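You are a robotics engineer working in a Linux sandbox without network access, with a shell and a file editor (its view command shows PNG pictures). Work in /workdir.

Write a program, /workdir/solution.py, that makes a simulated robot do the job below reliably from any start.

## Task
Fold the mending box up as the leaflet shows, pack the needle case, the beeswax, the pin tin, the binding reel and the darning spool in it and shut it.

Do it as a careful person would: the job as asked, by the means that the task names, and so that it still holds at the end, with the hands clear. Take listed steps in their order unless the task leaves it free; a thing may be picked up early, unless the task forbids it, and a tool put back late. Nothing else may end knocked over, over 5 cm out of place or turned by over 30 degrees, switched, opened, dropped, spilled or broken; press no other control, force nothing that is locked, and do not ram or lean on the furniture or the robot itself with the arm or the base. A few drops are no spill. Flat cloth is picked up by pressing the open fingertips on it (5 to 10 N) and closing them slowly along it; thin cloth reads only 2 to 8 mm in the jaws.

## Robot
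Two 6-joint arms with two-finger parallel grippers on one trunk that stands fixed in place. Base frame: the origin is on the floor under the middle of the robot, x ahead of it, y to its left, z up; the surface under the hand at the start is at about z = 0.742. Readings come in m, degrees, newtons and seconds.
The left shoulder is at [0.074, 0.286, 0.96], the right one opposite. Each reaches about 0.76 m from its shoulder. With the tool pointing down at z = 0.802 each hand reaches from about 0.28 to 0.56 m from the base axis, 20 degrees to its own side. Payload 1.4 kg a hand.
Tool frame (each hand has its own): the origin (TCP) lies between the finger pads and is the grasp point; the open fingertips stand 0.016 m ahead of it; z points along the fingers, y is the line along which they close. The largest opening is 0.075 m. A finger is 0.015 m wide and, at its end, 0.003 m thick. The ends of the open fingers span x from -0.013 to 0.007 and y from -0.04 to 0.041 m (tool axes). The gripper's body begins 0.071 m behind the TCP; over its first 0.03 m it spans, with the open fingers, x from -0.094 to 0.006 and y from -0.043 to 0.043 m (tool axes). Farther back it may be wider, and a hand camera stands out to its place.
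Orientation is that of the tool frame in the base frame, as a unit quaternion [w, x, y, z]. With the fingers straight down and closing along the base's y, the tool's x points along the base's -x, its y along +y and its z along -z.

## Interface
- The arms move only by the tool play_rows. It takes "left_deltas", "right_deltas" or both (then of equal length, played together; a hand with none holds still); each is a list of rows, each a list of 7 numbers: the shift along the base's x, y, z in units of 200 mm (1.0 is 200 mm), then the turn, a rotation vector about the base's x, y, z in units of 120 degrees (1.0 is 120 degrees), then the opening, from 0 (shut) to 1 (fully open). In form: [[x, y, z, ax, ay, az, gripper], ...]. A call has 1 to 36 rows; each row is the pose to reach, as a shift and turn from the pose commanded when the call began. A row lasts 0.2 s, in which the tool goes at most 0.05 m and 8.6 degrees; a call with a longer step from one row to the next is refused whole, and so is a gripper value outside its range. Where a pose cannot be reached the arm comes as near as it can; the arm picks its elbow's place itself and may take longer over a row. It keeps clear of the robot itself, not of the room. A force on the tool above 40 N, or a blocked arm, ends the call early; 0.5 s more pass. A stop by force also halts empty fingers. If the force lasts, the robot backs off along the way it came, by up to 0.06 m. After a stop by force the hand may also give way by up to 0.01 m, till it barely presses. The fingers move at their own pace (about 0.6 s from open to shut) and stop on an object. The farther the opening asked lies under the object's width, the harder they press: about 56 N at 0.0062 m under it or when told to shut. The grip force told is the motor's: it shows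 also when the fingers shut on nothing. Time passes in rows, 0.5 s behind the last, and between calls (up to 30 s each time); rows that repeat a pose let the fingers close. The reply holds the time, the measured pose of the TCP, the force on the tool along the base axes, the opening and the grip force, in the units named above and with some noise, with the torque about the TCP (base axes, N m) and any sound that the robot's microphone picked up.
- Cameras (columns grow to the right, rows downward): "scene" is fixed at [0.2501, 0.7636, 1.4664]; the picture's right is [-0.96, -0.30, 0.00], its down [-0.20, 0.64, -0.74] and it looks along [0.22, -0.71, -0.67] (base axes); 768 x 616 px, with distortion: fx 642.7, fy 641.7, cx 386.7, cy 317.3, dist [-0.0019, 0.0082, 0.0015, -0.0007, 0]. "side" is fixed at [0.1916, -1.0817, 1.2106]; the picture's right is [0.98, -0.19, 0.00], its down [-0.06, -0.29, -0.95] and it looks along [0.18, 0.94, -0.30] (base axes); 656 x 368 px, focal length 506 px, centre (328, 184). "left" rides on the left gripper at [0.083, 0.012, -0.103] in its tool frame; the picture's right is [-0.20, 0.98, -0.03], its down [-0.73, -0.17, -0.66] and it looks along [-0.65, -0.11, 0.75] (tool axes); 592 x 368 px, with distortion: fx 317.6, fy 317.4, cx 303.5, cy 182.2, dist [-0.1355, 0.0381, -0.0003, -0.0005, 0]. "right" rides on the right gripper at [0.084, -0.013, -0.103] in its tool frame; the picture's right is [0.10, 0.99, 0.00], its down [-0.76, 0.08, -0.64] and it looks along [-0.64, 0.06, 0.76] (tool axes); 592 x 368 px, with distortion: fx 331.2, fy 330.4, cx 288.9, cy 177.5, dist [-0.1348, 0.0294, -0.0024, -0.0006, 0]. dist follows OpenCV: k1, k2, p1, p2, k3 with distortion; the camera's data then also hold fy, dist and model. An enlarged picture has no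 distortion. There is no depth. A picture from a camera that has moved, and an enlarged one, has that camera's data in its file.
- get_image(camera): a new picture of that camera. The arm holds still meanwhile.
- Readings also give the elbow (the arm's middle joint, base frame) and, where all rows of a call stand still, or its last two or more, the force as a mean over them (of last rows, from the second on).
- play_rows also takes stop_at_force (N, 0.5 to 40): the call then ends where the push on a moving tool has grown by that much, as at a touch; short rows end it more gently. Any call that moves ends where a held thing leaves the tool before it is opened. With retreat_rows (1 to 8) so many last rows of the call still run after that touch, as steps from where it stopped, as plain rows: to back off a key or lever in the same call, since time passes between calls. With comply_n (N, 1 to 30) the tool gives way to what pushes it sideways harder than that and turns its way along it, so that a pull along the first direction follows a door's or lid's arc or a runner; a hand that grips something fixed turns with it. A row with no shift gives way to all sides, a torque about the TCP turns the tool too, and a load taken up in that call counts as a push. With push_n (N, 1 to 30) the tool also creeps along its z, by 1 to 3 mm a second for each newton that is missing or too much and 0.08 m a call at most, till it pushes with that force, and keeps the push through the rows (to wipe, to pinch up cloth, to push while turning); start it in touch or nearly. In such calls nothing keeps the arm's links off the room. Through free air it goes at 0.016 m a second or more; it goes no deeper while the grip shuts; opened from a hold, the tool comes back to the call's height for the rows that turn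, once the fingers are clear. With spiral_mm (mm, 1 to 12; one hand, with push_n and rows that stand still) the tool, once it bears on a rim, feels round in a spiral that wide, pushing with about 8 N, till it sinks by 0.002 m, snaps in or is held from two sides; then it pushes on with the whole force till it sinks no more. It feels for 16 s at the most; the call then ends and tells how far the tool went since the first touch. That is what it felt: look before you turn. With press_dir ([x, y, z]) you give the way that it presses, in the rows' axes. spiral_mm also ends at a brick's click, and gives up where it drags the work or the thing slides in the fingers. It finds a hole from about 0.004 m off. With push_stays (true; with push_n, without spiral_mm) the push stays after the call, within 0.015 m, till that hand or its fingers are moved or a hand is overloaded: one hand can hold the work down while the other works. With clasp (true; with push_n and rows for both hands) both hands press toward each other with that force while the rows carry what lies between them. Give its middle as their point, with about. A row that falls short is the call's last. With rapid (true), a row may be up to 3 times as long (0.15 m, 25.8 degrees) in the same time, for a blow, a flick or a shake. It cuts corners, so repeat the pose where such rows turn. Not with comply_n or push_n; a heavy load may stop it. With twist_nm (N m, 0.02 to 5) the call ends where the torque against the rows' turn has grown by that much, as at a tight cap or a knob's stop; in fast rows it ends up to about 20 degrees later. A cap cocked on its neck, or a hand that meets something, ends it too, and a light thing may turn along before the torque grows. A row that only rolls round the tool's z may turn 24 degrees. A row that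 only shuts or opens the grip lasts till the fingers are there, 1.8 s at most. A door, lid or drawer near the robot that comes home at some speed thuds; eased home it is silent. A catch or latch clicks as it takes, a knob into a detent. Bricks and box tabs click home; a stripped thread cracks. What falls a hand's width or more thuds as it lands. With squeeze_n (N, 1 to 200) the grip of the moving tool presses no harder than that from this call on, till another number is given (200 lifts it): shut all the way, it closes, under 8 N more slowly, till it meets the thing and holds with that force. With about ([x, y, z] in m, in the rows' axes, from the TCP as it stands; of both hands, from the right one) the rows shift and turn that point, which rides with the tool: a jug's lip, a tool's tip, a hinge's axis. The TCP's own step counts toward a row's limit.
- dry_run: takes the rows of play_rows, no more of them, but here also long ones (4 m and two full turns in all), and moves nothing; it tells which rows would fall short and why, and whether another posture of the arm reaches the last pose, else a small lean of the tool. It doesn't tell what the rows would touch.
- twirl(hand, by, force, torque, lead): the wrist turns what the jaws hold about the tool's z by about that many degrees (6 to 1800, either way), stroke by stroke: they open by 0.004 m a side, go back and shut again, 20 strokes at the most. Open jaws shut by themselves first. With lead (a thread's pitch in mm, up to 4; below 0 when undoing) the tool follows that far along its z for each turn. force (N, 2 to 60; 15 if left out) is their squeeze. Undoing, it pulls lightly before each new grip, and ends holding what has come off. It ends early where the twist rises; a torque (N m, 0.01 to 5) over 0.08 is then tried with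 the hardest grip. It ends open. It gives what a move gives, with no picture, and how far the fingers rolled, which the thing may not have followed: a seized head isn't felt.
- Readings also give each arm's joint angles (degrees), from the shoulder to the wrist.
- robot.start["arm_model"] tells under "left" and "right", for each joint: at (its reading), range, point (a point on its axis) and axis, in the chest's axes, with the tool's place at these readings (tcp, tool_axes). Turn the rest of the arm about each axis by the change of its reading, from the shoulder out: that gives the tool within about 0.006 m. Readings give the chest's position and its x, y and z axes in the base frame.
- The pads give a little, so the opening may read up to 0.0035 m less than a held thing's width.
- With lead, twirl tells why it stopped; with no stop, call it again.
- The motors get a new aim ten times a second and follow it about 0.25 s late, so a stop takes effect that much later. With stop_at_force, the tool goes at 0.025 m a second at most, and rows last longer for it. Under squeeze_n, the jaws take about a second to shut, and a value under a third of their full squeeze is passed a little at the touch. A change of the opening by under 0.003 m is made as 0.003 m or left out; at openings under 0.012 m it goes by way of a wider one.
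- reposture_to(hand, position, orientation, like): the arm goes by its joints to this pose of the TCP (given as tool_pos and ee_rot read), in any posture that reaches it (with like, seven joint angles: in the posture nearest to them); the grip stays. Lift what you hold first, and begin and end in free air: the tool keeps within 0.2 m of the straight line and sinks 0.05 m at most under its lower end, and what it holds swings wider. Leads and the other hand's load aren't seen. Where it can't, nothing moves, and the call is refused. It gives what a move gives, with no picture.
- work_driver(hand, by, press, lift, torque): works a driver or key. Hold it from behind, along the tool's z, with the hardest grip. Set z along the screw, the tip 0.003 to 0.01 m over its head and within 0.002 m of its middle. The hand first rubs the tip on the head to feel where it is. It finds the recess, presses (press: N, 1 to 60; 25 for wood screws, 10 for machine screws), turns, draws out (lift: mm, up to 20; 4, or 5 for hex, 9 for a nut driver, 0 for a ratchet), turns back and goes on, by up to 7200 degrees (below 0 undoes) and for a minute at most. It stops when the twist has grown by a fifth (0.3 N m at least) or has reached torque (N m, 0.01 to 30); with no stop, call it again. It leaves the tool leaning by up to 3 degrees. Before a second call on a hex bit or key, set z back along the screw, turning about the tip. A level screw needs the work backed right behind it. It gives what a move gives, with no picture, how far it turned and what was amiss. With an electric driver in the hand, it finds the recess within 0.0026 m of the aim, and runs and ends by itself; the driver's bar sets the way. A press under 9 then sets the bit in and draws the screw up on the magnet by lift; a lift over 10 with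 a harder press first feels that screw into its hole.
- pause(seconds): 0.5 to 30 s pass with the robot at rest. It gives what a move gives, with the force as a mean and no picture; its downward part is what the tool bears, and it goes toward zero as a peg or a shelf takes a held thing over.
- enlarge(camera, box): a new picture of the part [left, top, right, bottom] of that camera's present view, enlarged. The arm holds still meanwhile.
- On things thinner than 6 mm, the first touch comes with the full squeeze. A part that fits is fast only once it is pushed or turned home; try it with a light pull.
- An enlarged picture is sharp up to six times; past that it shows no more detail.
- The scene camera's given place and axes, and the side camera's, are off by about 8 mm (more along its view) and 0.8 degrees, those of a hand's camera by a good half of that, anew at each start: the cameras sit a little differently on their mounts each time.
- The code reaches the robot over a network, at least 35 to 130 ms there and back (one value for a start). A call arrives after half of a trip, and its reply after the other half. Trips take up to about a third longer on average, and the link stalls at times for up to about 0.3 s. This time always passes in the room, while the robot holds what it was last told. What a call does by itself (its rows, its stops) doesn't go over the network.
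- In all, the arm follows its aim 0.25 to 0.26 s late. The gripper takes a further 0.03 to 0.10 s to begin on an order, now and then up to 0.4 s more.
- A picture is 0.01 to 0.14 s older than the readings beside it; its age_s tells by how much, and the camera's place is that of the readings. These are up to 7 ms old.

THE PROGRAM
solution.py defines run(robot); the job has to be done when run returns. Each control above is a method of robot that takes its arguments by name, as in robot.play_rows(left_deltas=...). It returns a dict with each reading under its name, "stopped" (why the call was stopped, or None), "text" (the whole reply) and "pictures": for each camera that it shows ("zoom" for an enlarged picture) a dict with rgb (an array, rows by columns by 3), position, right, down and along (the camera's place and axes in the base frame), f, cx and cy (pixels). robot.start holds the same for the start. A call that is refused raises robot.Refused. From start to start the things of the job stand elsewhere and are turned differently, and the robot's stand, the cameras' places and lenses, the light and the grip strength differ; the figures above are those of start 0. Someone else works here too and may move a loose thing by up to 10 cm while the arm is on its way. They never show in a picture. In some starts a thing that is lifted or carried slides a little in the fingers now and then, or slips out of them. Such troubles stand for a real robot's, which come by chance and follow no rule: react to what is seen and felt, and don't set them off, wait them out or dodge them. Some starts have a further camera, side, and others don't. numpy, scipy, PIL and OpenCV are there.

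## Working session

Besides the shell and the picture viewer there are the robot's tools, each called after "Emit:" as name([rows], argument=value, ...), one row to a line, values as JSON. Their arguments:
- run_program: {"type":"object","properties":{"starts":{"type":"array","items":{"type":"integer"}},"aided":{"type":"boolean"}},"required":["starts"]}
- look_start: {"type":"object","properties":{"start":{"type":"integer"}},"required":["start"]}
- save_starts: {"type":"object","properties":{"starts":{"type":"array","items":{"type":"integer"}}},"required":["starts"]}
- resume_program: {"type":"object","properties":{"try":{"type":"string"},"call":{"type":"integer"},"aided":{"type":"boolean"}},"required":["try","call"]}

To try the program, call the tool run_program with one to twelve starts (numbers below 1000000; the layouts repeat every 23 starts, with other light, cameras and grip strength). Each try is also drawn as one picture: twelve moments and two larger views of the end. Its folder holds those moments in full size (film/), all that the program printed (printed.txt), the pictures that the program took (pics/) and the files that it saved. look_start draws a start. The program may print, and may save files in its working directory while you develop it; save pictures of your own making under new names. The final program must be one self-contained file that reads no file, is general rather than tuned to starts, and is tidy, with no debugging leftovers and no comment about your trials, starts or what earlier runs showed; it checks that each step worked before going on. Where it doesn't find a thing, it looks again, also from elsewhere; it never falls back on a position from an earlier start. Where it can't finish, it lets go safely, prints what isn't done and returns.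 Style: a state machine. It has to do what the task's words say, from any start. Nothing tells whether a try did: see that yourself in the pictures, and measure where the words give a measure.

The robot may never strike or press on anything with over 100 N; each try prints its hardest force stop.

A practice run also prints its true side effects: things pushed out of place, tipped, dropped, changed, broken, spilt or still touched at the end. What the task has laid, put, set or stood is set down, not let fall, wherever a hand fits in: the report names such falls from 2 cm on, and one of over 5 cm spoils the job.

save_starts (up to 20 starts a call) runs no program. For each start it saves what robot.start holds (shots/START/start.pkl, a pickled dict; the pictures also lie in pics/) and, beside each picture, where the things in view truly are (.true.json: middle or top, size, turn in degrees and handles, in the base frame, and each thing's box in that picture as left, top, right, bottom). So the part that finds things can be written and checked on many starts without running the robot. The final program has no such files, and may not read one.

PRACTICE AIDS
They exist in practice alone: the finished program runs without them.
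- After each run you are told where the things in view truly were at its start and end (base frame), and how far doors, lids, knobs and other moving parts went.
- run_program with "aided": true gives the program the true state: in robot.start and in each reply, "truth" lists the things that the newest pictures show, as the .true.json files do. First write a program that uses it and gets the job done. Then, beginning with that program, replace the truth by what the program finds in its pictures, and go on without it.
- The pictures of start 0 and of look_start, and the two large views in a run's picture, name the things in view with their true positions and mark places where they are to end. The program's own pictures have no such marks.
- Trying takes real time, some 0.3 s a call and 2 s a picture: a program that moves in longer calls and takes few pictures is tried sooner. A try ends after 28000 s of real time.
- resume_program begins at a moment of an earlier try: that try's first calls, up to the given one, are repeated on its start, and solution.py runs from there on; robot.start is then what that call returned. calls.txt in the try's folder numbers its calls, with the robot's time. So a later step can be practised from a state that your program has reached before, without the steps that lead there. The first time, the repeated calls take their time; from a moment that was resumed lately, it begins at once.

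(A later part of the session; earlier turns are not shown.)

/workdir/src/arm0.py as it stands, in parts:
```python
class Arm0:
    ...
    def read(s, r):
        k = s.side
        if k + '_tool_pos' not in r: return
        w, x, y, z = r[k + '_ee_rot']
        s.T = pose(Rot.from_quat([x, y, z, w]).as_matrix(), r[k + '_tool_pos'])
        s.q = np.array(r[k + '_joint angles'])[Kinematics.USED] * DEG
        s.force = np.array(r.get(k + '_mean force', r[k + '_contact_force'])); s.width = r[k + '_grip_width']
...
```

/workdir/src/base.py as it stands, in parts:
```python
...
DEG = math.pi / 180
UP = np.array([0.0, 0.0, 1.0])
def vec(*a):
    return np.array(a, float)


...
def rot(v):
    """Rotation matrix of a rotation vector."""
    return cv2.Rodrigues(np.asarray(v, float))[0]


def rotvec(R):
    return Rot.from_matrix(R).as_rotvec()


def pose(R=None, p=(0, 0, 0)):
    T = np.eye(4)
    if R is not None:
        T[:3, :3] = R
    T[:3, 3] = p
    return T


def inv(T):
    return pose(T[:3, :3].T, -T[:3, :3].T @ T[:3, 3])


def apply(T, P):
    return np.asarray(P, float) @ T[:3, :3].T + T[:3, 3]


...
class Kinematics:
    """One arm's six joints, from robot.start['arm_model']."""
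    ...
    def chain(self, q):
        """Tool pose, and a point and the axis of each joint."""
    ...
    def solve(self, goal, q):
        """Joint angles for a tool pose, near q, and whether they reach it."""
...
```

Emit:
run_program(starts=[15,0,18], aided=true)

```text
start 15: the program ran to its end; ended at 234 s after 220 calls; force stops 0; side effects: none; picture: runs/006_start15/film.png
truly, at the start (base frame, m): mending box middle [0.429, 0.131, 0.738], turned -84.0 degrees; needle case middle [0.561, -0.161, 0.755], turned -140.0 degrees; mending box inside top [0.431, 0.131, 0.74], turned -84.0 degrees; beeswax middle [0.521, -0.253, 0.755], turned -96.0 degrees; pin tin middle [0.437, -0.237, 0.756], turned -166.0 degrees; binding reel middle [0.414, -0.116, 0.756], turned 93.0 degrees; darning spool middle [0.47, -0.139, 0.76], turned 156.0 degrees; notions board middle [0.486, -0.185, 0.741], turned 50.0 degrees; mending box inner wall middle [0.282, 0.115, 0.738], turned to 0.0 degrees (shut 90.0, open 0.0); mending box wall top middle [0.307, 0.117, 0.738], turned to -0.0 degrees (shut 90.0, open 0.0); mending box front wall middle [0.331, 0.12, 0.738], turned to -0.0 degrees (shut 90.0, open 0.0); mending box right front ear middle [0.342, 0.008, 0.738], turned to -0.0 degrees (shut 90.0, open 0.0); mending box left front ear middle [0.317, 0.232, 0.738], turned to -0.0 degrees (shut 90.0, open 0.0); mending box right side middle [0.442, 0.019, 0.738], turned to 0.0 degrees (shut 90.0, open 0.0); mending box left side middle [0.416, 0.244, 0.738], turned to 0.0 degrees (shut 90.0, open 0.0); mending box back wall middle [0.527, 0.142, 0.738], turned to -0.0 degrees (shut 90.0, open 0.0)
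truly, at the end (base frame, m): mending box middle [0.429, 0.131, 0.738], turned -84.0 degrees; needle case middle [0.561, -0.161, 0.755], turned -140.0 degrees; mending box inside top [0.431, 0.131, 0.74], turned -84.0 degrees; beeswax middle [0.521, -0.253, 0.755], turned -96.0 degrees; pin tin middle [0.437, -0.237, 0.756], turned -166.0 degrees; binding reel middle [0.414, -0.116, 0.756], turned 93.0 degrees; darning spool middle [0.47, -0.139, 0.76], turned 156.0 degrees; mending box left front ear middle [0.317, 0.232, 0.738], turned to -0.0 degrees (shut 90.0, open 0.0); mending box left side middle [0.416, 0.244, 0.738], turned to 0.0 degrees (shut 90.0, open 0.0)
truly, parts that move: mending box inner wall turns from 90 (shut) to 0 (open) degrees: 0 at the start, 0 to 0 on the way, 0 at the end; mending box wall top turns from 90 (shut) to 0 (open) degrees: -0 at the start, -0 to -0 on the way, -0 at the end; mending box front wall turns from 90 (shut) to 0 (open) degrees: -0 at the start, -0 to -0 on the way, -0 at the end; mending box right front ear turns from 90 (shut) to 0 (open) degrees: -0 at the start, -0 to -0 on the way, -0 at the end; mending box left front ear turns from 90 (shut) to 0 (open) degrees: -0 at the start, -0 to -0 on the way, -0 at the end; mending box right side turns from 90 (shut) to 0 (open) degrees: 0 at the start, 0 to 0 on the way, 0 at the end; mending box left side turns from 90 (shut) to 0 (open) degrees: 0 at the start, 0 to 0 on the way, 0 at the end; mending box back wall turns from 90 (shut) to 0 (open) degrees: -0 at the start, -0 to -0 on the way, -0 at the end
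8, 2.6]]
right 8 [-0.1  0.1  0.4 -0.3 -0.2  0.2] [ 4.2  3.5 -0.6] [[0.7, -1.1, -2.5]]
right 8 [-0.  -0.2  1.8 -0.9  0.1  0.2] [ 4.8  4.1 -0.3] [[-1.2, -2.1, -7.2]]
right 8 [-0.1 -2.7  5.2 -2.7 -0.5 -0.4] [-3.5 -3.3  0.4] [[-2.4, -2.3, 2.0]]
right 9 [ 0.1  0.   1.  -0.6 -0.1 -0.2] [ 0.7  1.6 -0.8] [[-2.2, -1.2, -4.6], [1.1, 2.7, 8.7], [-1.8, -3.4, -10.3], [2.9, 3.1, 10.7]]
right 10 [-0.3  0.9 -0.8  0.3  0.  -0.1] [4.  3.5 0.1] [[3.1, -0.9, -3.6]]
right 11 [-0.1  0.3 -0.7  0.  -0.2  0.1] [0.4 0.7 0.2] [[1.1, 1.6, 0.2]]
right 12 [ 0.1 -1.3  2.3 -1.5  0.2  0.1] [-2.1 -1.2 -0.2] [[-1.5, -0.2, 0.2]]
right 13 [-0.1  0.5 -0.3  0.4 -0.2  0.2] [2.6 4.5 0.6] [[-0.8, -1.4, -1.7], [0.5, 0.8, 2.2], [0.8, 1.4, 0.9], [-0.2, -0.8, -2.7]]
right 14 [-0.3 -1.8  3.6 -2.  -0.2  0. ] [2.  1.9 0.1] [[-0.7, -3.1, -0.9]]
right 15 [-0.1 -2.1  3.3 -1.6 -0.2 -0.2] [0.7 1.2 1. ] [[-1.4, -3.0, 2.8]]
right 16 [-0.  -0.2  1.4 -0.8 -0.1 -0.1] [2.3 5.2 0.2] [[-1.1, -1.8, -4.7]]
right 16 [ 0.1 -0.   1.  -0.4  0.4  0.1] [2.  5.3 0.1] [[-0.8, -1.5, -2.8]]
right 16 [-0.1 -0.4  0.4 -0.  -0.3  0. ] [-1.9 -4.6 -0.7] [[-0.2, -1.2, 1.4]]
right 17 [ 0.2 -1.9  4.5 -2.1  0.3  0.1] [-1.8 -2.3 -1.1] [[-2.6, -2.4, -3.3], [-0.4, 1.3, 2.7], [1.7, -0.4, 1.3], [-1.5, -2.6, -6.6]]
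right 18 [-0.3 -0.4  1.4 -0.8  0.1 -0.2] [ 0.9  0.9 -0.2] [[0.7, -3.6, -2.7]]
right 19 [ 0.1 -1.   2.  -1.2 -0.1  0.4] [-2.9 -4.1  0.3] [[-2.7, -1.0, -1.1]]
right 20 [ 0.2 -0.3  1.7 -1.1 -0.4  0.2] [ 2.   3.6 -0.8] [[-3.4, -1.2, -6.1]]
right 21 [-0.2 -1.7  3.4 -1.8  0.2 -0. ] [-1.6 -2.3 -0. ] [[0.1, -4.5, -0.3], [0.0, 1.2, 1.6], [-1.2, -0.8, -5.8], [0.9, 1.3, 7.4]]
right 22 [-0.1 -1.4  3.6 -1.8  0.4 -0.3] [1.6 0.9 0.2] [[-4.0, -6.0, -5.8]]
right 23 [-0.2 -0.9  2.2 -1.6 -0.2  0.1] [0.2 0.4 0.1] [[-2.4, -3.7, -1.9]]
right 24 [-0.2  0.3  1.  -0.8 -0.2 -0.4] [ 2.3  3.  -0.4] [[-0.2, -3.2, -6.5]]
right 24 [ 0.1  0.5  0.6 -0.5  0.5  0.3] [ 2.   2.8 -1. ] [[-1.3, -2.0, -5.6]]
right 24 [-0.1 -1.1  1.6 -0.8 -0.1 -0.1] [-2.3 -2.9  0.2] [[-1.8, -3.2, 2.0]]
right 25 [ 0.4 -0.4  0.6 -0.4  0.1  0.7] [0.2 0.6 0.2] [[-2.8, -0.5, 0.1], [-0.9, -1.4, -0.9], [0.5, 0.0, 0.7], [0.5, 0.4, 0.5]]
right 26 [ 0.2 -0.   1.1 -0.8  0.5  0.2] [ 1.2  3.4 -0.1] [[-1.9, -3.1, -4.5]]
right 27 [ 0.2 -0.1  0.9 -1.1  0.3  0.5] [-0.5 -0.3  0.9] [[-1.8, -2.0, -1.4]]
right 28 [-0.  -2.6  4.8 -2.6  0.3 -0.2] [-3.4 -2.6 -1.3] [[-1.8, -3.1, 0.5]]
right 29 [-0.3  0.3  0.2 -0.1 -0.2 -0.6] [2.6 2.2 0.5] [[1.1, -2.1, -2.9], [-1.5, -0.8, -1.8], [-1.7, -0.2, -0.5], [0.5, 1.3, 2.5]]

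start 0: the program ran to its end; ended at 227 s after 220 calls; force stops 0; side effects: none; picture: runs/006_start0/film.png
truly, at the start (base frame, m): mending box middle [0.393, 0.149, 0.744], turned -24.0 degrees; needle case middle [0.455, -0.146, 0.759], turned -168.0 degrees; mending box inside top [0.394, 0.15, 0.745], turned -24.0 degrees; beeswax middle [0.452, -0.228, 0.761], turned 29.0 degrees; pin tin middle [0.549, -0.106, 0.761], turned 166.0 degrees; binding reel middle [0.601, -0.211, 0.762], turned 114.0 degrees; darning spool middle [0.553, -0.208, 0.765], turned -119.0 degrees; mending box left front ear middle [0.25, 0.102, 0.744], turned to -0.0 degrees (shut 90.0, open 0.0); mending box inner wall middle [0.334, 0.013, 0.744], turned to 0.0 degrees (shut 90.0, open 0.0); mending box wall top middle [0.344, 0.036, 0.744], turned to -0.0 degrees (shut 90.0, open 0.0); mending box front wall middle [0.354, 0.059, 0.744], turned to -0.0 degrees (shut 90.0, open 0.0); mending box left side middle [0.29, 0.194, 0.744], turned to 0.0 degrees (shut 90.0, open 0.0); mending box right front ear middle [0.457, 0.012, 0.744], turned to -0.0 degrees (shut 90.0, open 0.0); notions board middle [0.524, -0.178, 0.747], turned -101.0 degrees; mending box right side middle [0.497, 0.103, 0.744], turned to 0.0 degrees (shut 90.0, open 0.0); mending box left back ear middle [0.329, 0.283, 0.744], turned to 0.0 degrees (shut 90.0, open 0.0)
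truly, at the end (base frame, m): mending box middle [0.393, 0.149, 0.744], turned -24.0 degrees; needle case middle [0.455, -0.146, 0.759], turned -168.0 degrees; mending box inside top [0.394, 0.15, 0.745], turned -24.0 degrees; beeswax middle [0.452, -0.228, 0.761], turned 29.0 degrees; pin tin middle [0.549, -0.106, 0.761], turned 166.0 degrees; binding reel middle [0.601, -0.211, 0.762], turned 114.0 degrees; darning spool middle [0.553, -0.208, 0.765], turned -119.0 degrees; mending box left lid wing middle [0.376, 0.368, 0.744], turned to 0.0 degrees (shut 90.0, open 0.0); mending box left back ear middle [0.329, 0.283, 0.744], turned to 0.0 degrees (shut 90.0, open 0.0); mending box lid flap middle [0.505, 0.405, 0.744], turned to 0.0 degrees (shut 90.0, open 0.0); mending box lid middle [0.47, 0.324, 0.744], turned to 0.0 degrees (shut 90.0, open 0.0); mending box left side middle [0.29, 0.194, 0.744], turned to 0.0 degrees (shut 90.0, open 0.0); mending box back wall middle [0.433, 0.239, 0.744], turned to -0.0 degrees (shut 90.0, open 0.0)
truly, parts that move: mending box left front ear turns from 90 (shut) to 0 (open) degrees: -0 at the start, -0 to -0 on the way, -0 at the end; mending box inner wall turns from 90 (shut) to 0 (open) degrees: 0 at the start, 0 to 0 on the way, 0 at the end; mending box wall top turns from 90 (shut) to 0 (open) degrees: -0 at the start, -0 to -0 on the way, -0 at the end; mending box front wall turns from 90 (shut) to 0 (open) degrees: -0 at the start, -0 to -0 on the way, -0 at the end; mending box left side turns from 90 (shut) to 0 (open) degrees: 0 at the start, 0 to 0 on the way, 0 at the end; mending box right front ear turns from 90 (shut) to 0 (open) degrees: -0 at the start, -0 to -0 on the way, -0 at the end; mending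 box right side turns from 90 (shut) to 0 (open) degrees: 0 at the start, 0 to 0 on the way, 0 at the end; mending box left back ear turns from 90 (shut) to 0 (open) degrees: 0 at the start, 0 to 0 on the way, 0 at the end
] [[0.6, -0.7, 3.4]]
right 8 [-0.1 -0.3  0.7 -0.3 -0.1 -0.1] [ 3.4  2.7 -0.8] [[0.9, -1.1, 0.1]]
right 8 [ 0.2  0.7 -0.7  0.6  0.3  0.3] [ 1.6  1.1 -0.3] [[-0.8, 0.8, -3.0]]
right 8 [-0.   2.4 -5.1  2.9 -0.1 -0. ] [-1.4 -0.9  0. ] [[1.7, 1.1, 1.4]]
right 9 [ 0.   0.9 -2.3  1.4  0.2 -0.4] [-1.9 -1.   0.2] [[1.2, 0.7, 1.6], [-1.4, -1.7, -7.5], [0.4, 0.5, 5.7], [0.1, 0.0, 0.2]]
right 10 [-0.   0.3  0.4 -0.6  0.1  0.1] [ 6.6  1.7 -2. ] [[-0.3, -0.8, -4.3]]
right 11 [ 0.1 -1.   1.2 -1.  -0.1  0. ] [-1.1 -0.2  0. ] [[0.1, 1.4, 3.5]]
right 12 [-0.1  0.4 -0.2  0.1 -0.3 -0. ] [ 1.4  2.6 -0.1] [[-0.3, -0.1, -3.1]]
right 13 [-0.  -0.2 -0.   0.3  0.3  0.1] [-4.7 -5.2  0.2] [[1.0, -0.9, 0.7], [0.9, 0.5, 0.9], [-0.0, 0.2, -0.9], [-1.3, -0.5, -2.3]]
right 14 [-0.2  0.5 -0.5  0.3 -0.3 -0.1] [2.5 3.  0.1] [[1.0, 0.1, -0.7]]
right 15 [-0.1 -0.3 -0.3  0.4 -0.3  0. ] [1.2 0.7 0.7] [[0.9, 0.5, 3.2]]
right 16 [-0.2 -0.1 -0.   0.1 -0.   0.1] [-2.4 -4.5 -0.1] [[1.2, -0.9, 1.6]]
right 16 [ 0.1 -0.   0.8 -0.3  0.3  0. ] [1.4 2.8 0.1] [[-0.7, -1.7, -2.4]]
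right 16 [-0.  -0.9  1.  -0.6 -0.  -0.1] [-2.2 -4.5 -0.5] [[-0.1, -0.4, 2.9]]
right 17 [ 0.1 -0.6  0.8 -0.2  0.2 -0.1] [-1.4 -1.7 -0. ] [[-0.8, -1.0, 0.7], [1.2, -0.1, 1.5], [0.7, 0.8, 0.3], [-1.0, -1.2, -3.7]]
right 18 [ 0.1 -0.6  0.8 -0.5  0.1  0.4] [ 0.4 -0.   0.6] [[-1.1, 0.7, 1.2]]
right 19 [ 0.2  0.6 -0.2  0.  -0.2  0.5] [-0.2  0.4 -0.5] [[-1.5, 1.9, -3.6]]
right 20 [-0.1  0.4  0.3 -0.5 -0.2 -0.1] [1.5 5.4 0.8] [[0.4, 0.8, -3.9]]
right 21 [ 0.   0.5 -0.3  0.1  0.4  0. ] [2.3 2.8 0.6] [[0.6, -0.1, -2.5], [-0.3, -0.7, -1.1], [-0.6, -0.7, -0.9], [0.1, -0.0, 0.6]]
right 22 [-0.4  0.3 -0.1 -0.2 -0.6 -0.5] [ 1.6  2.9 -0.6] [[1.5, 0.3, -2.0]]
right 23 [ 0.1 -0.3 -0.4  0.8  0.1  0.3] [-0.7 -0.7  1.2] [[0.2, 0.8, 2.7]]
right 24 [-0.2 -0.5  0.5 -0.2 -0.4 -0.2] [-1.3 -4.2  1. ] [[0.9, -0.7, 1.6]]
right 24 [-0.1  0.6  0.2 -0.3  0.3 -0.3] [ 0.7  2.6 -1.2] [[0.5, -2.3, -5.7]]
right 24 [-0.1 -0.7  0.9 -0.9 -0.  -0.2] [-1.5 -5.4  0.9] [[0.1, -0.7, 3.3]]
right 25 [ 0.  -0.8  1.  -0.6  0.  -0.2] [-2.7 -3.8  0.3] [[-0.1, 0.2, 3.3], [0.2, 0.8, 2.7], [-0.0, -0.0, -1.2], [0.1, -0.0, -1.7]]
right 26 [ 0.1  1.4 -2.6  1.4 -0.2  0.2] [ 0.3  0.1 -0.6] [[0.2, 2.9, -1.4]]
right 27 [-0.  -0.1  0.   0.1 -0.   0.3] [-2.5 -4.1  0. ] [[0.0, -0.5, 0.9]]
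right 28 [ 0.1  0.7 -0.6  0.5  0.  -0.2] [3.6 3.8 0.1] [[-0.7, 0.4, -2.6]]
right 29 [ 0.2 -1.7  2.9 -1.7 -0.2 -0.1] [-3.6 -5.1  0. ] [[-1.6, 2.0, 2.6], [-0.7, -2.0, -6.6], [-0.1, 2.8, 8.5], [1.1, -5.8, -12.8]]

start 18: the program ran to its end; ended at 242 s after 220 calls; force stops 0; side effects: none; picture: runs/006_start18/film.png
truly, at the start (base frame, m): mending box middle [0.409, 0.192, 0.742], turned -49.0 degrees; needle case middle [0.517, -0.211, 0.759], turned -22.0 degrees; mending box inside top [0.41, 0.193, 0.743], turned -49.0 degrees; beeswax middle [0.515, -0.129, 0.759], turned 44.0 degrees; pin tin middle [0.575, -0.125, 0.76], turned -82.0 degrees; binding reel middle [0.665, -0.204, 0.76], turned 62.0 degrees; darning spool middle [0.608, -0.204, 0.763], turned -128.0 degrees; mending box wall top middle [0.316, 0.111, 0.742], turned to -0.0 degrees (shut 90.0, open 0.0); mending box inner wall middle [0.298, 0.095, 0.742], turned to 0.0 degrees (shut 90.0, open 0.0); mending box front wall middle [0.335, 0.127, 0.742], turned to -0.0 degrees (shut 90.0, open 0.0); mending box right front ear middle [0.408, 0.041, 0.742], turned to -0.0 degrees (shut 90.0, open 0.0); mending box left front ear middle [0.259, 0.211, 0.742], turned to -0.0 degrees (shut 90.0, open 0.0); mending box right side middle [0.483, 0.106, 0.742], turned to 0.0 degrees (shut 90.0, open 0.0); mending box left side middle [0.335, 0.277, 0.742], turned to 0.0 degrees (shut 90.0, open 0.0); mending box back wall middle [0.483, 0.256, 0.742], turned to -0.0 degrees (shut 90.0, open 0.0); mending box right back ear middle [0.557, 0.171, 0.742], turned to 0.0 degrees (shut 90.0, open 0.0)
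truly, at the end (base frame, m): mending box middle [0.398, 0.179, 0.742], turned -45.0 degrees; needle case middle [0.517, -0.211, 0.759], turned -22.0 degrees; mending box inside top [0.4, 0.18, 0.744], turned -45.0 degrees; beeswax middle [0.515, -0.129, 0.759], turned 44.0 degrees; pin tin middle [0.575, -0.125, 0.76], turned -82.0 degrees; binding reel middle [0.665, -0.204, 0.76], turned 62.0 degrees; darning spool middle [0.608, -0.204, 0.763], turned -128.0 degrees; mending box left back ear middle [0.387, 0.328, 0.742], turned to 0.0 degrees (shut 90.0, open 0.0); mending box left side middle [0.318, 0.259, 0.742], turned to 0.0 degrees (shut 90.0, open 0.0); mending box left lid wing middle [0.462, 0.389, 0.742], turned to 0.0 degrees (shut 90.0, open 0.0); mending box left front ear middle [0.248, 0.187, 0.742], turned to 0.0 degrees (shut 90.0, open 0.0); mending box back wall middle [0.468, 0.249, 0.742], turned to -0.0 degrees (shut 90.0, open 0.0); mending box lid middle [0.533, 0.315, 0.742], turned to 0.0 degrees (shut 90.0, open 0.0)
truly, parts that move: mending box wall top turns from 90 (shut) to 0 (open) degrees: -0 at the start, -0 to -0 on the way, 0 at the end; mending box inner wall turns from 90 (shut) to 0 (open) degrees: 0 at the start, 0 to 0 on the way, 0 at the end; mending box front wall turns from 90 (shut) to 0 (open) degrees: -0 at the start, -0 to -0 on the way, 0 at the end; mending box right front ear turns from 90 (shut) to 0 (open) degrees: -0 at the start, -0 to -0 on the way, 0 at the end; mending box left front ear turns from 90 (shut) to 0 (open) degrees: -0 at the start, -0 to -0 on the way, 0 at the end; mending box right side turns from 90 (shut) to 0 (open) degrees: 0 at the start, 0 to 0 on the way, 0 at the end; mending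 box left side turns from 90 (shut) to 0 (open) degrees: 0 at the start, 0 to 0 on the way, 0 at the end; mending box back wall turns from 90 (shut) to 0 (open) degrees: -0 at the start, -0 to -0 on the way, -0 at the end
2, 1.6]]
right 8 [-0.1  0.2 -0.6  0.4  0.2  0.3] [-3.5 -3.5 -0.2] [[2.4, -0.5, 1.3]]
right 8 [-0.   0.1  0.4 -0.2  0.2 -0. ] [ 0.  0. -0.] [[0.4, -0.6, -2.5]]
right 8 [ 0.1 -1.   1.7 -1.   0.1  0.1] [1.7 1.9 0.1] [[-0.5, 0.8, 1.9]]
right 9 [ 0.  -0.3  0.   0.1  0.4 -0.3] [-5.  -3.4  0.9] [[0.5, 0.2, 2.1], [-0.9, 1.0, -1.2], [0.4, -0.4, -0.8], [0.3, -0.5, -0.1]]
right 10 [-0.   0.   0.9 -0.7 -0.2  0.2] [ 2.9  3.5 -0.5] [[-0.9, -1.2, -4.1]]
right 11 [-0.1  0.6 -0.3 -0.  -0.1 -0.2] [ 2.3  3.4 -1. ] [[0.2, -0.2, -5.0]]
right 12 [ 0.3  0.4  0.3 -0.6  0.3  0.3] [ 1.5  2.7 -0.2] [[-2.0, 1.4, -3.7]]
right 13 [ 0.   0.2  0.2 -0.5 -0.   0.1] [ 1.8  1.7 -0.1] [[0.6, 0.9, -1.4], [0.5, 0.1, -0.5], [-0.1, -0.2, 0.6], [-0.1, -0.2, 0.6]]
right 14 [ 0.1 -0.8  1.  -0.8  0.   0.5] [-1.3 -0.4 -0.1] [[-0.8, 1.1, 1.1]]
right 15 [-0.1 -0.4  0.3 -0.2 -0.1  0.1] [-0.  -0.2  0.5] [[0.6, -0.1, 1.6]]
right 16 [-0.  -0.1  0.7 -0.1 -0.2  0.1] [ 1.   1.4 -0. ] [[-1.6, -1.8, -1.9]]
right 16 [-0.   0.2  0.6 -0.3 -0.  -0.1] [ 0.9  1.9 -0.6] [[-0.7, -1.0, -3.4]]
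right 16 [-0.1 -0.7  0.9 -0.6 -0.1 -0.2] [-2.  -5.3 -0.7] [[0.4, -0.1, 1.8]]
right 17 [ 0.   0.1  0.4 -0.2  0.2 -0.1] [ 0.2  0.7 -0.4] [[-0.4, -0.6, -3.1], [0.0, -0.1, 1.3], [0.2, 0.1, 0.9], [0.2, 0.1, 0.9]]
right 18 [ 0.1 -0.5  0.6 -0.4  0.2  0. ] [-0.7 -0.4 -0.1] [[-0.0, 1.2, 1.5]]
right 19 [-0.  -0.   0.6 -0.5 -0.2  0.3] [-1.7 -1.4 -1.3] [[-0.7, 0.8, -2.6]]
right 20 [ 0.1 -0.3  0.2 -0.1 -0.3 -0. ] [-0.6 -1.2  0.7] [[-1.2, 1.4, 1.5]]
right 21 [ 0.1 -1.4  3.4 -2.   0.3  0.4] [ 0.2  0.6 -0.4] [[-1.2, -0.3, -2.4], [-0.4, 1.3, 2.0], [0.7, -1.4, -3.5], [1.3, 1.5, 7.2]]
right 22 [-0.1  0.5 -0.9  0.  -0.1  0. ] [ 2.4  4.1 -0.1] [[1.9, 1.7, 0.4]]
right 23 [ 0.   0.2  0.4 -0.4 -0.  -0. ] [3.2 5.1 0. ] [[-0.2, -0.4, -3.9]]
right 24 [ 0.1 -0.1  0.3 -0.3 -0.   0.3] [-1.8 -3.1 -0. ] [[-0.2, 0.5, -0.3]]
right 24 [-0.   0.4  0.1  0.2  0.1  0.1] [ 3.2  6.  -0.1] [[-0.2, -1.4, -4.5]]
right 24 [-0.2 -1.2  2.1 -1.6 -0.3 -0.4] [-1.1 -1.6  0.6] [[1.0, -0.2, 2.2]]
right 25 [-0.1 -0.3  0.4 -0.3  0.3  0. ] [-0.2 -0.8  1. ] [[1.1, -0.5, 2.3], [0.5, -0.1, 0.9], [-0.3, 0.8, 0.4], [-0.4, 0.3, -0.6]]
right 26 [-0.1  0.7 -0.4  0.3 -0.2  0.1] [-0.1 -0.3 -0.7] [[0.4, -0.6, -5.6]]
right 27 [-0.3  0.7  0.1 -0.8 -0.1 -0.3] [ 0.4  2.6 -0.7] [[1.9, 0.9, -4.1]]
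right 28 [-0.  -0.4  0.3 -0.2  0.   0.1] [-0.9 -1.5  1.1] [[0.2, -0.2, 1.9]]
right 29 [ 0.1 -0.5  0.1 -0.2  0.5  0. ] [-5.3 -2.2 -0.1] [[0.3, 0.5, 2.1], [-1.5, -0.1, -3.3], [1.7, -0.6, 2.9], [-1.1, 0.3, -4.6]]
```

```bash
cd /workdir && ls runs/006_start15 && cat > src/vision.py <<'E'


class View:
    """A picture with its lens and the camera's pose (x right, y down, z along)."""

    def __init__(self, pic):
        self.rgb = np.asarray(pic['rgb'])
        self.h, self.w = self.rgb.shape[:2]
        axes = np.column_stack([pic['right'], pic['down'], pic['along']])
        self.T = pose(Rot.from_matrix(axes).as_matrix(), pic['position'])
        self.f = vec(pic['f'], pic.get('fy', pic['f']))
        self.c = vec(pic['cx'], pic['cy']) - 0.5
        self.dist = np.array(pic.get('dist', np.zeros(5)), float)

    def project(self, P, T=None):
        """Pixels of points; nan for those outside the lens's field."""
        T = self.T if T is None else T
        Q = (np.asarray(P, float) - T[:3, 3]) @ T[:3, :3]
        z = np.where(Q[..., 2] > 0.01, Q[..., 2], np.nan)
        x, y = Q[..., 0] / z, Q[..., 1] / z
        k1, k2, p1, p2, k3 = self.dist
        r = x * x + y * y
        g = np.where(r < 2.5, 1 + r * (k1 + r * (k2 + r * k3)), np.nan)
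        u = x * g + 2 * p1 * x * y + p2 * (r + 2 * x * x)
        v = y * g + p1 * (r + 2 * y * y) + 2 * p2 * x * y
        return np.stack([u, v], -1) * self.f + self.c

    def rays(self, U):
        K = np.array([[self.f[0], 0, self.c[0]], [0, self.f[1], self.c[1]], [0, 0, 1]])
        xy = cv2.undistortPoints(np.asarray(U, float).reshape(-1, 1, 2), K, self.dist).reshape(-1, 2)
        return np.c_[xy, np.ones(len(xy))] @ self.T[:3, :3].T

    def inside(self, U, margin=3):
        return (U[..., 0] > margin) & (U[..., 0] < self.w - 1 - margin) & (U[..., 1] > margin) & (U[..., 1] < self.h - 1 - margin)


def sample(image, U):
    """Bilinear values of an image at pixels of any shape; 0 outside."""
    flat = np.nan_to_num(U.reshape(-1, 2), nan=-9).astype(np.float32)
    n = len(flat)
    flat = np.vstack([flat, np.zeros((-n % 1024, 2), np.float32)]).reshape(-1, 1024, 2)
    out = cv2.remap(image, flat, None, cv2.INTER_LINEAR)
    return out.reshape((-1,) + image.shape[2:])[:n].reshape(U.shape[:-1] + image.shape[2:])
E
cat > flat.py <<'E'
import pickle,sys
exec(open('src/base.py').read()); exec(open('src/vision.py').read())
from scipy.optimize import least_squares
half=[[(0,-166.4),(32.7,-166.4),(35.2,-169.4),(65.6,-169.4),(68.1,-166.4),(85.2,-166.4),(88.7,-126.5),(88.9,-119.8),(93.1,-119.8)],
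[(94.8,-128.4),(122.4,-128.4),(132.6,-108.4),(132.6,-73.2)],[(134.9,-73.2),(134.9,73.2)],[(133.3,73.2),(133.3,102.4),(123.6,122.4),(95.2,122.4),(95.2,76)],[(91.6,77),(91.6,119.7)],
[(95.8,126.5),(101.7,130.7),(108.9,138.5),(116.2,149.3),(123.1,163.4),(123.1,241.8),(88.5,255.3)],[(83.2,262.9),(71.2,297),(0,297)],
[(32.2,-72.5),(32.2,-68.1),(68.6,-68.1),(68.6,-72.5),(32.2,-72.5)]]
P=[];N=[];ID=[];SEG=[]
for l in half:
    for a,b in zip(l,l[1:]):
        a,b=vec(*a),vec(*b);L=np.linalg.norm(b-a);t=(b-a)/L
        if L<6: continue
        SEG.append((a,b))
        for s in np.linspace(2.5,L-2.5,max(1,int(L/4))):
            for m in(1,-1):
                p=a+t*s;P.append([m*p[0],p[1],1.5]);N.append([m*t[1],-t[0],0]);ID.append(len(SEG)-1)
P=np.array(P)/1e3;N=np.array(N);ID=np.array(ID)
def prep(v):
    g=np.log(v.rgb[...,2].astype('f4')*.7+v.rgb[...,1]*np.float32(.3)+12)
    lum=cv2.GaussianBlur(v.rgb.max(2),(0,0),1.5)
    dark=cv2.dilate(cv2.erode((lum<0.38*np.percentile(lum,90)).astype('u1'),np.ones((9,9))),np.ones((23,23)))
    return g,dark
def normals(v,T):
    U=v.project(P,T);t=v.project(P+np.cross(UP,N)*1e-3,T)-U;n=np.c_[t[:,1],-t[:,0]];n/=np.linalg.norm(n,axis=1)[:,None]
    n*=np.sign((n*(v.project(P+N*1e-3,T)-U)).sum(1))[:,None]
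    return U,n
def coarse(v,T,g,dark,rng=8):
    b=cv2.GaussianBlur(g,(0,0),3);G=np.dstack([cv2.Sobel(b,-1,1,0),cv2.Sobel(b,-1,0,1)])/8
    G=G/(np.linalg.norm(G,axis=2,keepdims=True)+0.02)*(1-dark[...,None]);G=G.astype('f4')
    U,n=normals(v,T);k=np.where(v.inside(U,-30))[0][::2];best=(-1,None)
    for a in np.arange(-rng,rng+.1,1):
      for b_ in np.arange(-rng,rng+.1,1):
        for c in np.arange(-rng,rng+.1,2):
            T2=T@pose(rot(vec(a,b_,c)*DEG));s=-(sample(G,v.project(P[k],T2))*n[k]).sum()
            if s>best[0]:best=(s,T2)
    return best[1]
def match(v,T,dark,R):
    lin=cv2.GaussianBlur(v.rgb[...,2].astype('f4')*.7+v.rgb[...,1]*np.float32(.3),(0,0),.7)
    U,n=normals(v,T);k=np.where(v.inside(U,R+3)&(sample(dark,U)==0))[0]
    s=np.arange(-R-1,R+1.1,.5);I=sample(lin,U[k,None]+n[k,None]*s[None,:,None]);D=I[:,:-2]-I[:,2:];s=s[1:-1]
    j=np.clip((D*(1-.4*(s/R)**2)).argmax(1),1,len(s)-2);i=np.arange(len(k));a,b,c=D[i,j-1],D[i,j],D[i,j+1]
    off=s[j]+.5*np.clip(.5*(a-c)/np.minimum(a-2*b+c,-1e-6),-1,1);ok=b>.03*I[i,j]
    return k[ok],(U[k]+n[k]*off[:,None])[ok],n[k][ok]
def refine(v,T,dark,Rs=(12,8,5,3,2,2)):
    for R in Rs:
        k,M,n=match(v,T,dark,R)
        f=lambda x:np.nan_to_num(((v.project(P[k],T@pose(rot(x[:3]),x[3:]))-M)*n).sum(1))
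        s=least_squares(f,np.zeros(6),loss='cauchy',f_scale=R/6,x_scale=[1,1,1,.2,.2,.2]);T=T@pose(rot(s.x[:3]),s.x[3:])
    ok=np.abs(s.fun)<1
    return T,k[ok],M[ok],n[ok],s.fun
if __name__=='__main__':
  for run in sys.argv[1:]:
    st,log,sc=pickle.load(open(f'runs/{run}/cal.pkl','rb'))
    b=[t for t in st['truth'] if t['name']=='mending box'][0];B=pose(rot(UP*b['yaw']*DEG),b['centre'])
    out=[]
    for e in log:
        v=View(e['pic']);g,dark=prep(v);T0=inv(B)@v.T
        T,k,M,n,r=refine(v,coarse(v,T0,g,dark),dark)
        X=inv(e['T'])@v.T;Tt=B@T@inv(X)
        print(e['side'][0],e['i'],len(k),len(r),np.median(np.abs(r)).round(2),((Tt-e['T'])[:3,3]*1e3).round(1),(rotvec(Tt[:3,:3]@e['T'][:3,:3].T)/DEG).round(1),(e['q']/DEG).round())
        v.rgb=None;out.append(dict(e,pic=v.__dict__,Tc=T,k=k,M=M,n=n,X=X,frac=len(k)/len(r)))
    pickle.dump((st['arm_model'],st['chest position'],B,out),open(f'runs/{run}/fit.pkl','wb'))
E
(python3 flat.py 006_start0 006_start18 > /tmp/o2.txt &) ; python3 flat.py 006_start15 | head -40
```

```text
cal.pkl
calls.txt
film
film.png
pics
printed.txt
solution.py
l 0 133 133 0.13 [-0.6  7.  -0.4] [-2.   0.3 -3.3] [17. 31. 91. 59. 79. 37.]
l 0 136 136 0.11 [-1.1  6.7 -0.7] [-2.1  0.3 -3.5] [17. 32. 90. 60. 79. 37.]
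l 0 135 135 0.15 [-0.2  7.5 -0.6] [-2.1  0.2 -3.3] [17. 32. 90. 60. 79. 37.]
l 1 201 208 0.16 [ 0.8  7.  -1.3] [-1.5  0.4 -3.5] [ 14.  19. 111.  43.  85.  16.]
l 2 172 191 0.17 [ 4.1  7.5 -4.4] [-2.   0.1 -3.4] [ 18.  16. 122.  36.  82.  -1.]
l 3 134 134 0.12 [ 6.5  1.8 -6.5] [-1.9  0.4 -3.2] [ 30.  13. 120.  50.  86. -32.]
l 4 183 209 0.32 [ 5.5  4.3 -4.1] [-0.1  2.  -3.1] [ 34.  27. 112.  31. 116. -32.]
l 5 105 105 0.16 [ 6.   4.8 -6.9] [-1.   2.5 -2.9] [ 48.  46.  81.  63. 112. -13.]
l 6 156 165 0.2 [ 0.4  7.3 -0.9] [-0.6  2.2 -3.3] [ 29.  57.  58.  63. 107.   9.]
l 7 137 159 0.22 [ 3.   8.7 -1.6] [-0.6  2.5 -2.9] [ 48.  42.  82.  66. 103.  27.]
l 8 110 138 0.3 [ 4.   7.9 -3.2] [-3.4  0.  -2.2] [22. 43. 89. 69. 78. 13.]
l 8 112 138 0.29 [ 3.8  8.3 -3.7] [-3.6 -0.  -2.1] [22. 43. 89. 70. 78. 13.]
l 8 108 137 0.29 [ 3.5  9.  -4.2] [-3.9 -0.4 -2.2] [22. 42. 89. 69. 78. 13.]
l 9 219 257 0.22 [-1.8  8.2 -1.8] [-0.7  1.1 -3.6] [ 29.  14. 125.  32.  95.  42.]
l 10 197 240 0.32 [-6.4  3.5 -1.8] [-0.5  0.7 -4.2] [ 16.  14. 124.  24.  90.  71.]
l 11 140 159 0.25 [-4.6  5.1 -1.9] [-0.6  0.8 -3.7] [ 23.  12. 140.  20.  90.  83.]
l 12 163 175 0.1 [-8.5 -1.1  1.7] [-1.9 -2.8 -2.7] [ -6.  26. 109.  42.  52. 103.]
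l 13 165 178 0.31 [-8.1  5.6 -0.9] [-2.7 -1.8 -3.4] [ 1. 35. 87. 56. 66. 81.]
l 14 98 99 0.13 [-2.1 -3.1  8.6] [-3.5 -3.9 -1.4] [ -9.  43.  94.  75.  64. 106.]
l 15 191 200 0.18 [-6.6  3.   2.1] [-2.   0.2 -3.1] [11. 43. 58. 81. 84. 70.]
l 16 102 102 0.13 [-2.4  2.9  4. ] [-2.8 -2.6 -1.8] [-11.  61.  74.  62.  51.  55.]
l 16 93 93 0.13 [-2.4  2.4  3.3] [-2.9 -2.7 -1.8] [-11.  62.  74.  63.  52.  55.]
l 16 108 108 0.18 [-2.7  3.4  4.2] [-2.8 -2.7 -1.7] [-11.  61.  74.  63.  51.  55.]
l 17 141 141 0.16 [-6.5  3.  -1.3] [-1.1  1.8 -3.4] [ 19.  70.  28.  77. 101.  72.]
l 18 254 275 0.25 [-6.1  1.9 -2.7] [-1.2  1.4 -3. ] [ 32.  34.  75.  79.  94. 106.]
l 19 95 100 0.17 [-7.5  2.3 -1.1] [-0.2 -1.5 -3.4] [ 1. 50. 95.  4. 53. 70.]
l 20 144 144 0.16 [-10.    1.9  -3.5] [ 0.7 -1.4 -3.7] [ 12.  21. 133. -19.  66. 106.]
l 21 181 203 0.14 [ 5.3  2.6 -5. ] [-2.3  0.6 -2.5] [ 21.  49.  64.  77.  96. -42.]
l 22 174 203 0.28 [ 5.3 -3.8 -7.7] [ 1.3  2.6 -2.8] [ 45.  41.  74.  69. 121. -63.]
l 23 85 86 0.21 [ 7.   1.8 -2.5] [-2.3  2.1 -2.4] [ 34.  45.  93.  52. 126. -77.]
l 24 118 125 0.2 [ 2.2  1.3 -8.1] [ 0.6  1.4 -2.3] [ 53.  29. 115.  43. 126. -78.]
l 24 121 128 0.2 [ 1.5  0.2 -8.2] [ 0.7  1.4 -2.5] [ 53.  30. 114.  43. 126. -78.]
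l 24 121 128 0.19 [ 2.5  1.6 -8. ] [ 0.6  1.5 -2.2] [ 53.  29. 114.  44. 126. -78.]
l 25 136 137 0.18 [-1.5 -3.3 -8.4] [-0.   0.6 -3. ] [  53.   33.   92.   63.  100. -103.]
l 26 126 126 0.12 [ -2.3  -4.2 -10.2] [-0.1  2.  -2.5] [  47.   45.   76.   80.  115. -107.]
l 27 191 203 0.23 [ 1.7 -4.  -1.3] [-1.4 -0.4 -3.3] [  22.   39.   86.   51.   81. -102.]
l 28 160 170 0.21 [ 6.4 -3.8 -4.5] [-3.  -0.6 -2.4] [ 13.  54.  71.  75.  80. -78.]
l 29 194 204 0.22 [ 6.2  0.2 -2.4] [ 0.8  1.8 -3.5] [ 23.  16. 131.  -1. 119. -68.]
r 0 178 187 0.17 [-2.6 -0.4 -4.5] [-1.3 -0.6  1.6] [34. 49. 91. 12. 54. 87.]
r 0 177 186 0.19 [-2.5 -0.7 -4.9] [-1.3 -0.6  1.5] [34. 50. 91. 12. 54. 87.]Traceback (most recent call last):
  File "/workdir/flat.py", line 58, in <module>
    T,k,M,n,r=refine(v,coarse(v,T0,g,dark),dark)
              ~~~~~~^^^^^^^^^^^^^^^^^^^^^^^^^^^^
  File "/workdir/flat.py", line 46, in refine
    k,M,n=match(v,T,dark,R)
          ~~~~~^^^^^^^^^^^^
  File "/workdir/flat.py", line 40, in match
    s=np.arange(-R-1,R+1.1,.5);I=sample(lin,U[k,None]+n[k,None]*s[None,:,None]);D=I[:,:-2]-I[:,2:];s=s[1:-1]
                                 ~~~~~~^^^^^^^^^^^^^^^^^^^^^^^^^^^^^^^^^^^^^^^^
  File "<string>", line 42, in sample
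cv2.error: OpenCV(4.12.0) /io/opencv/modules/imgproc/src/imgwarp.cpp:1703: error: (-215:Assertion failed) !_map1.empty() in function 'remap'
```

```bash
cd /workdir && sed -i 's/np.zeros((-n % 1024, 2), np.float32)/np.zeros((1024 - n % 1024, 2), np.float32)/' src/vision.py && python3 - <<'E'
s=open('flat.py').read()
s=s.replace("""        T,k,M,n,r=refine(v,coarse(v,T0,g,dark),dark)
""","""        try: T,k,M,n,r=refine(v,coarse(v,T0,g,dark),dark); assert len(r)>10
        except Exception as ex: print('fail',e['side'],e['i']);continue
""")
open('flat.py','w').write(s)
E
export OMP_NUM_THREADS=1; (python3 flat.py 006_start0 006_start18 > /tmp/o2.txt &  python3 flat.py 006_start15 > /tmp/o1.txt; wait)
cat > kfit.py <<'E'
from flat import *
np.set_printoptions(linewidth=200,suppress=True)
def grav(kin,q):
    T,p,a=kin.chain(q)
    m=[(1,1.47,(p[1]+p[2])/2),(2,.98,(p[2]+p[3])/2),(3,.47,p[4]),(4,.40,p[5]),(5,.7,apply(T,[-.042,0,-.08]))]
    return np.array([sum(np.cross(c-p[j],-9.81*w*UP)@a[j] for k,w,c in m if k>=j) for j in range(6)])
for run in sys.argv[1:]:
    am,ch,B,out=pickle.load(open(f'runs/{run}/fit.pkl','rb'))
    for side in('left','right'):
        kin=Kinematics(am[side],vec(0,0,.96))
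        E=[e for e in out if e['side']==side and e['frac']>.75 and len(e['k'])>90]
        for e in E:
            q,ok=kin.solve(e['T'],e['q']);e['dq']=q-e['q'];e['q']=q;e['g']=grav(kin,q)
            v=View.__new__(View);v.__dict__=e['pic'];e['v']=v
        print(run,side,len(E),'ikdiff',(np.abs([e['dq'] for e in E]).max(0)/DEG).round(2))
        X=E[0]['X']
        def cam(x,e):
            q=e['q']+x[:6]+x[6:12]*e['g']+x[12:18]*np.tanh(e['g']/.1)
            return inv(B@pose(rot(UP*x[24]),x[25:28]))@kin.chain(q)[0]@X@pose(rot(x[18:21]),x[21:24])
        for name,w1,w2 in(('off',1e5,1e5),('off+k',3,1e5),('off+k+bl',3,3)):
            def f(x):
                r=[((e['v'].project(P[e['k']],cam(x,e))-e['M'])*e['n']).sum(1)[::3] for e in E]
                return np.r_[np.concatenate(r),x[:6]*10,x[6:12]*w1,x[12:18]*w2,x[18:21]*100,x[21:24]*200,x[24]*500,x[25:28]*5000]
            s=least_squares(f,np.zeros(28),method='lm');x=s.x
            D=np.array([apply(cam(x,e)@inv(X),[0,0,.016])-apply(e['Tc']@inv(X),[0,0,.016]) for e in E])*1e3
            print('  ',name,'px',s.fun.std().round(2),'tip',D.std(0).round(2),'off',(x[:6]/DEG).round(2),'k',(x[7:11]/DEG).round(2),'bl',(x[13:17]/DEG).round(2),'cam',(x[18:21]/DEG).round(1),(x[21:24]*1e3).round(1))
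E
python3 kfit.py 006_start15 006_start0; grep -n '^l' /tmp/o2.txt | tail -38 | cut -c1-70 | head -12
```

```text
006_start15 left 37 ikdiff [0.09 0.15 0.24 0.15 0.11 0.12]
   off px 1.67 tip [1.19 1.72 1.72] off [-1.02 -0.39  1.07 -0.32 -2.13 -3.83] k [ 0.  0.  0. -0.] bl [-0.  0.  0. -0.] cam [ 0.   0.  -0.1] [ 4.1  0.3 -0.2]
   off+k px 1.4 tip [1.46 1.41 1.67] off [-1.01 -1.63  1.02 -0.57 -2.12 -3.68] k [0.06 0.12 0.5  0.33] bl [-0.  0.  0.  0.] cam [ 0.3  0.  -0.1] [ 4.2 -0.1  2.4]
   off+k+bl px 1.35 tip [1.43 1.38 1.65] off [-1.02 -0.13  0.09 -0.5  -2.14 -3.7 ] k [ 0.06  0.07  0.36 -0.41] bl [-1.45  1.06  0.1   0.18] cam [ 0.2  0.  -0.1] [4.1 0.1 2.3]
006_start15 right 37 ikdiff [0.09 0.34 0.75 0.38 0.15 0.17]
   off px 1.28 tip [1.02 1.58 1.55] off [-0.32  0.82 -0.49  1.43  0.92 -2.24] k [ 0.  0.  0. -0.] bl [ 0. -0.  0. -0.] cam [ 0.1  0.  -0.1] [ 2.  -4.4 -5.4]
   off+k px 1.1 tip [1.21 1.31 1.54] off [-0.34 -0.07 -0.53  1.29  0.84 -2.25] k [0.03 0.02 0.69 0.84] bl [-0. -0.  0.  0.] cam [ 0.4 -0.  -0.1] [ 1.9 -5.4 -1.3]
   off+k+bl px 1.07 tip [1.16 1.3  1.53] off [-0.34  0.02 -0.06  1.08  0.84 -2.28] k [0.02 0.03 0.51 0.2 ] bl [ 0.26 -0.64  0.27  0.12] cam [ 0.3 -0.1 -0.1] [ 1.9 -5.2 -2.1]
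006_start0 left 37 ikdiff [0.1  0.16 0.37 0.27 0.13 0.14]
   off px 1.89 tip [0.96 1.29 1.89] off [-0.76 -0.3   1.14  1.25 -0.24 -2.55] k [ 0.  0.  0. -0.] bl [-0.  0.  0. -0.] cam [ 0.   0.3 -0. ] [ 8.9 -0.1 -7.8]
   off+k px 1.72 tip [1.05 1.46 1.9 ] off [-0.67 -1.2   0.9   1.51 -0.14 -2.33] k [ 0.06  0.03  0.6  -0.04] bl [-0.  0.  0.  0.] cam [ 0.   0.2 -0.1] [ 9.  -1.5 -5.2]
   off+k+bl px 1.72 tip [1.07 1.48 1.87] off [-0.68 -0.1   0.08  1.47 -0.15 -2.35] k [ 0.06  0.03  0.51 -0.37] bl [-1.12  0.85  0.04  0.08] cam [ 0.   0.2 -0.1] [ 9.1 -1.4 -5.2]
006_start0 right 37 ikdiff [0.08 0.3  0.73 0.39 0.16 0.12]
   off px 1.71 tip [2.   0.95 1.74] off [ 0.1   1.14 -0.48 -2.16 -0.55  0.16] k [ 0.  0. -0. -0.] bl [ 0. -0.  0. -0.] cam [-0.3  0.2  0.2] [-2.5  2.6 -8. ]
   off+k px 1.62 tip [1.91 1.15 1.62] off [ 0.11  0.   -0.28 -2.27 -0.52  0.16] k [ 0.04  0.1  -0.04  0.26] bl [ 0. -0.  0.  0.] cam [-0.2  0.1  0.2] [-2.3  2.3 -7.1]
   off+k+bl px 1.61 tip [1.89 1.17 1.63] off [ 0.12  0.01 -0.03 -2.56 -0.51  0.16] k [ 0.04  0.11 -0.16  0.03] bl [ 0.17 -0.34  0.37  0.01] cam [-0.3  0.1  0.2] [-2.3  2.4 -7.4]
77:l 0 208 239 0.29 [-2.9  3.2  6.6] [-0.9 -0.   1.3] [17. 32. 89. 60.
78:l 0 213 240 0.24 [-2.8  2.6  6.5] [-0.8 -0.   1.2] [17. 32. 89. 60.
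79:l 0 204 237 0.24 [-2.6  4.4  6.8] [-1.  -0.1  1.4] [17. 32. 89. 60.
80:l 1 201 245 0.3 [-5.   1.7  4.7] [-1.  -0.   1.1] [ 14.  20. 111.  
81:l 2 67 90 0.5 [ 7.5 -5.8  8.4] [5.1 7.  2.3] [ 18.  17. 123.  35.  
82:l 3 113 113 0.12 [-2.3  4.   1.5] [-0.5 -0.3  1.7] [ 30.  13. 119. 
83:l 4 144 144 0.15 [-4.2  3.3 -0.1] [-0.7  0.1  1.1] [ 34.  27. 111. 
84:l 5 150 151 0.16 [-2.4  3.4 -1.1] [-0.7 -0.3  1.3] [ 48.  45.  81. 
85:l 6 119 122 0.1 [-1.3  1.   2.8] [-0.5 -0.2  1.7] [ 21.  49.  64.  
86:l 7 151 163 0.18 [-4.1 -0.9  4.7] [-1.1  0.1  1.4] [ 12.  49.  70. 
87:l 8 136 139 0.24 [-3.1  2.4  3. ] [-0.5 -0.5  1.2] [ 34.  46.  93. 
88:l 8 137 140 0.17 [-2.9  1.4  2.9] [-0.4 -0.4  1.1] [ 35.  46.  92. 
```

```bash
cd /workdir && cat > ba.py <<'E'
from flat import *
np.set_printoptions(linewidth=200,suppress=True)
nS=len(SEG)
for run in sys.argv[1:]:
    am,ch,B,out=pickle.load(open(f'runs/{run}/fit.pkl','rb'))
    for side in('left','right'):
        E=[e for e in out if e['side']==side and e['frac']>.75 and len(e['k'])>90]
        AA=[];bb=[]
        for e in E:
            def f(x):
                v=View.__new__(View);v.__dict__=dict(e['pic']);v.f=v.f*(1+x[6]);v.c=v.c+x[7:9];v.dist=v.dist+[x[9],0,0,0,0]
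                k=e['k']
                return ((v.project(P[k]+N[k]*x[11:][ID[k]][:,None]/1e3,e['Tc']@pose(rot(x[:3]),x[3:6]))-e['M'])*e['n']).sum(1)+x[10]
            r=f(np.zeros(11+nS));J=np.array([(f(d*1e-6)-r)/1e-6 for d in np.eye(11+nS)]).T
            Q=np.linalg.qr(J[:,:6])[0];AA.append(J[:,6:]-Q@(Q.T@J[:,6:]));bb.append(r-Q@(Q.T@r))
        A=np.vstack(AA+[np.diag([0,0,0,0,0]+[2]*nS)]);b=np.concatenate(bb+[np.zeros(5+nS)])
        x=np.linalg.lstsq(A,-b,rcond=None)[0]
        print(run,side,b.std().round(2),(A@x+b).std().round(2),x[:5].round(3),x[5:].round(1))
print([(i,a.tolist()) for i,(a,b) in enumerate(SEG)])
E
python3 ba.py 006_start15 006_start0 006_start18
```

```text
006_start15 left 0.31 0.19 [-0.001 -0.233 -0.356 -0.001  0.03 ] [ 0.8  0.7  0.8  0.1 -0.2  0.6  0.2 -0.2 -0.6 -0.8 -0.5  0.5  0.6 -0.1 -0.9 -0.9 -1.  -1.1 -1.  -0.1 -0.7  0.3 -0.2  0.1]
006_start15 right 0.34 0.17 [-0.001 -0.406 -0.042  0.001 -0.097] [ 0.9  0.8  0.8  0.2 -0.1  0.7  0.2 -0.2 -0.6 -0.8 -0.5  0.8  0.7 -0.1 -1.1 -1.  -1.2 -1.2 -1.1 -0.1 -0.8  0.1 -0.1  0.1]
006_start0 left 0.31 0.2 [ 0.002  0.18  -0.16   0.    -0.126] [ 0.8  0.7  0.8  0.1 -0.1  0.7  0.1 -0.3 -0.5 -0.7 -0.5  0.7  0.7 -0.  -0.9 -0.9 -1.1 -1.1 -1.  -0.1 -0.7  0.1 -0.   0.2]
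006_start0 right 0.31 0.19 [-0.001 -0.049  0.034  0.    -0.133] [ 0.8  0.8  0.8  0.1 -0.1  0.7  0.2 -0.3 -0.6 -0.8 -0.5  0.8  0.7 -0.1 -0.9 -1.  -1.1 -1.2 -1.1 -0.1 -0.7  0.2 -0.1  0.1]
006_start18 left 0.31 0.18 [-0.002  1.65  -0.071 -0.     0.037] [ 0.7  0.7  0.7  0.1 -0.2  0.6  0.3 -0.2 -0.5 -0.7 -0.5  0.5  0.5 -0.  -1.  -0.9 -1.1 -1.1 -1.  -0.1 -0.7  0.2 -0.2 -0. ]
006_start18 right 0.35 0.2 [-0.002 -0.139 -0.072  0.001 -0.092] [ 0.8  0.8  0.7  0.2 -0.1  0.6  0.2 -0.2 -0.5 -0.7 -0.4  0.8  0.5 -0.1 -1.  -1.  -1.1 -1.2 -1.1 -0.2 -0.7  0.1 -0.1  0. ]
[(0, [0.0, -166.4]), (1, [35.2, -169.4]), (2, [68.1, -166.4]), (3, [85.2, -166.4]), (4, [88.7, -126.5]), (5, [94.8, -128.4]), (6, [122.4, -128.4]), (7, [132.6, -108.4]), (8, [134.9, -73.2]), (9, [133.3, 73.2]), (10, [133.3, 102.4]), (11, [123.6, 122.4]), (12, [95.2, 122.4]), (13, [91.6, 77.0]), (14, [95.8, 126.5]), (15, [101.7, 130.7]), (16, [108.9, 138.5]), (17, [116.2, 149.3]), (18, [123.1, 163.4]), (19, [123.1, 241.8]), (20, [83.2, 262.9]), (21, [71.2, 297.0]), (22, [32.2, -68.1]), (23, [68.6, -72.5])]
```

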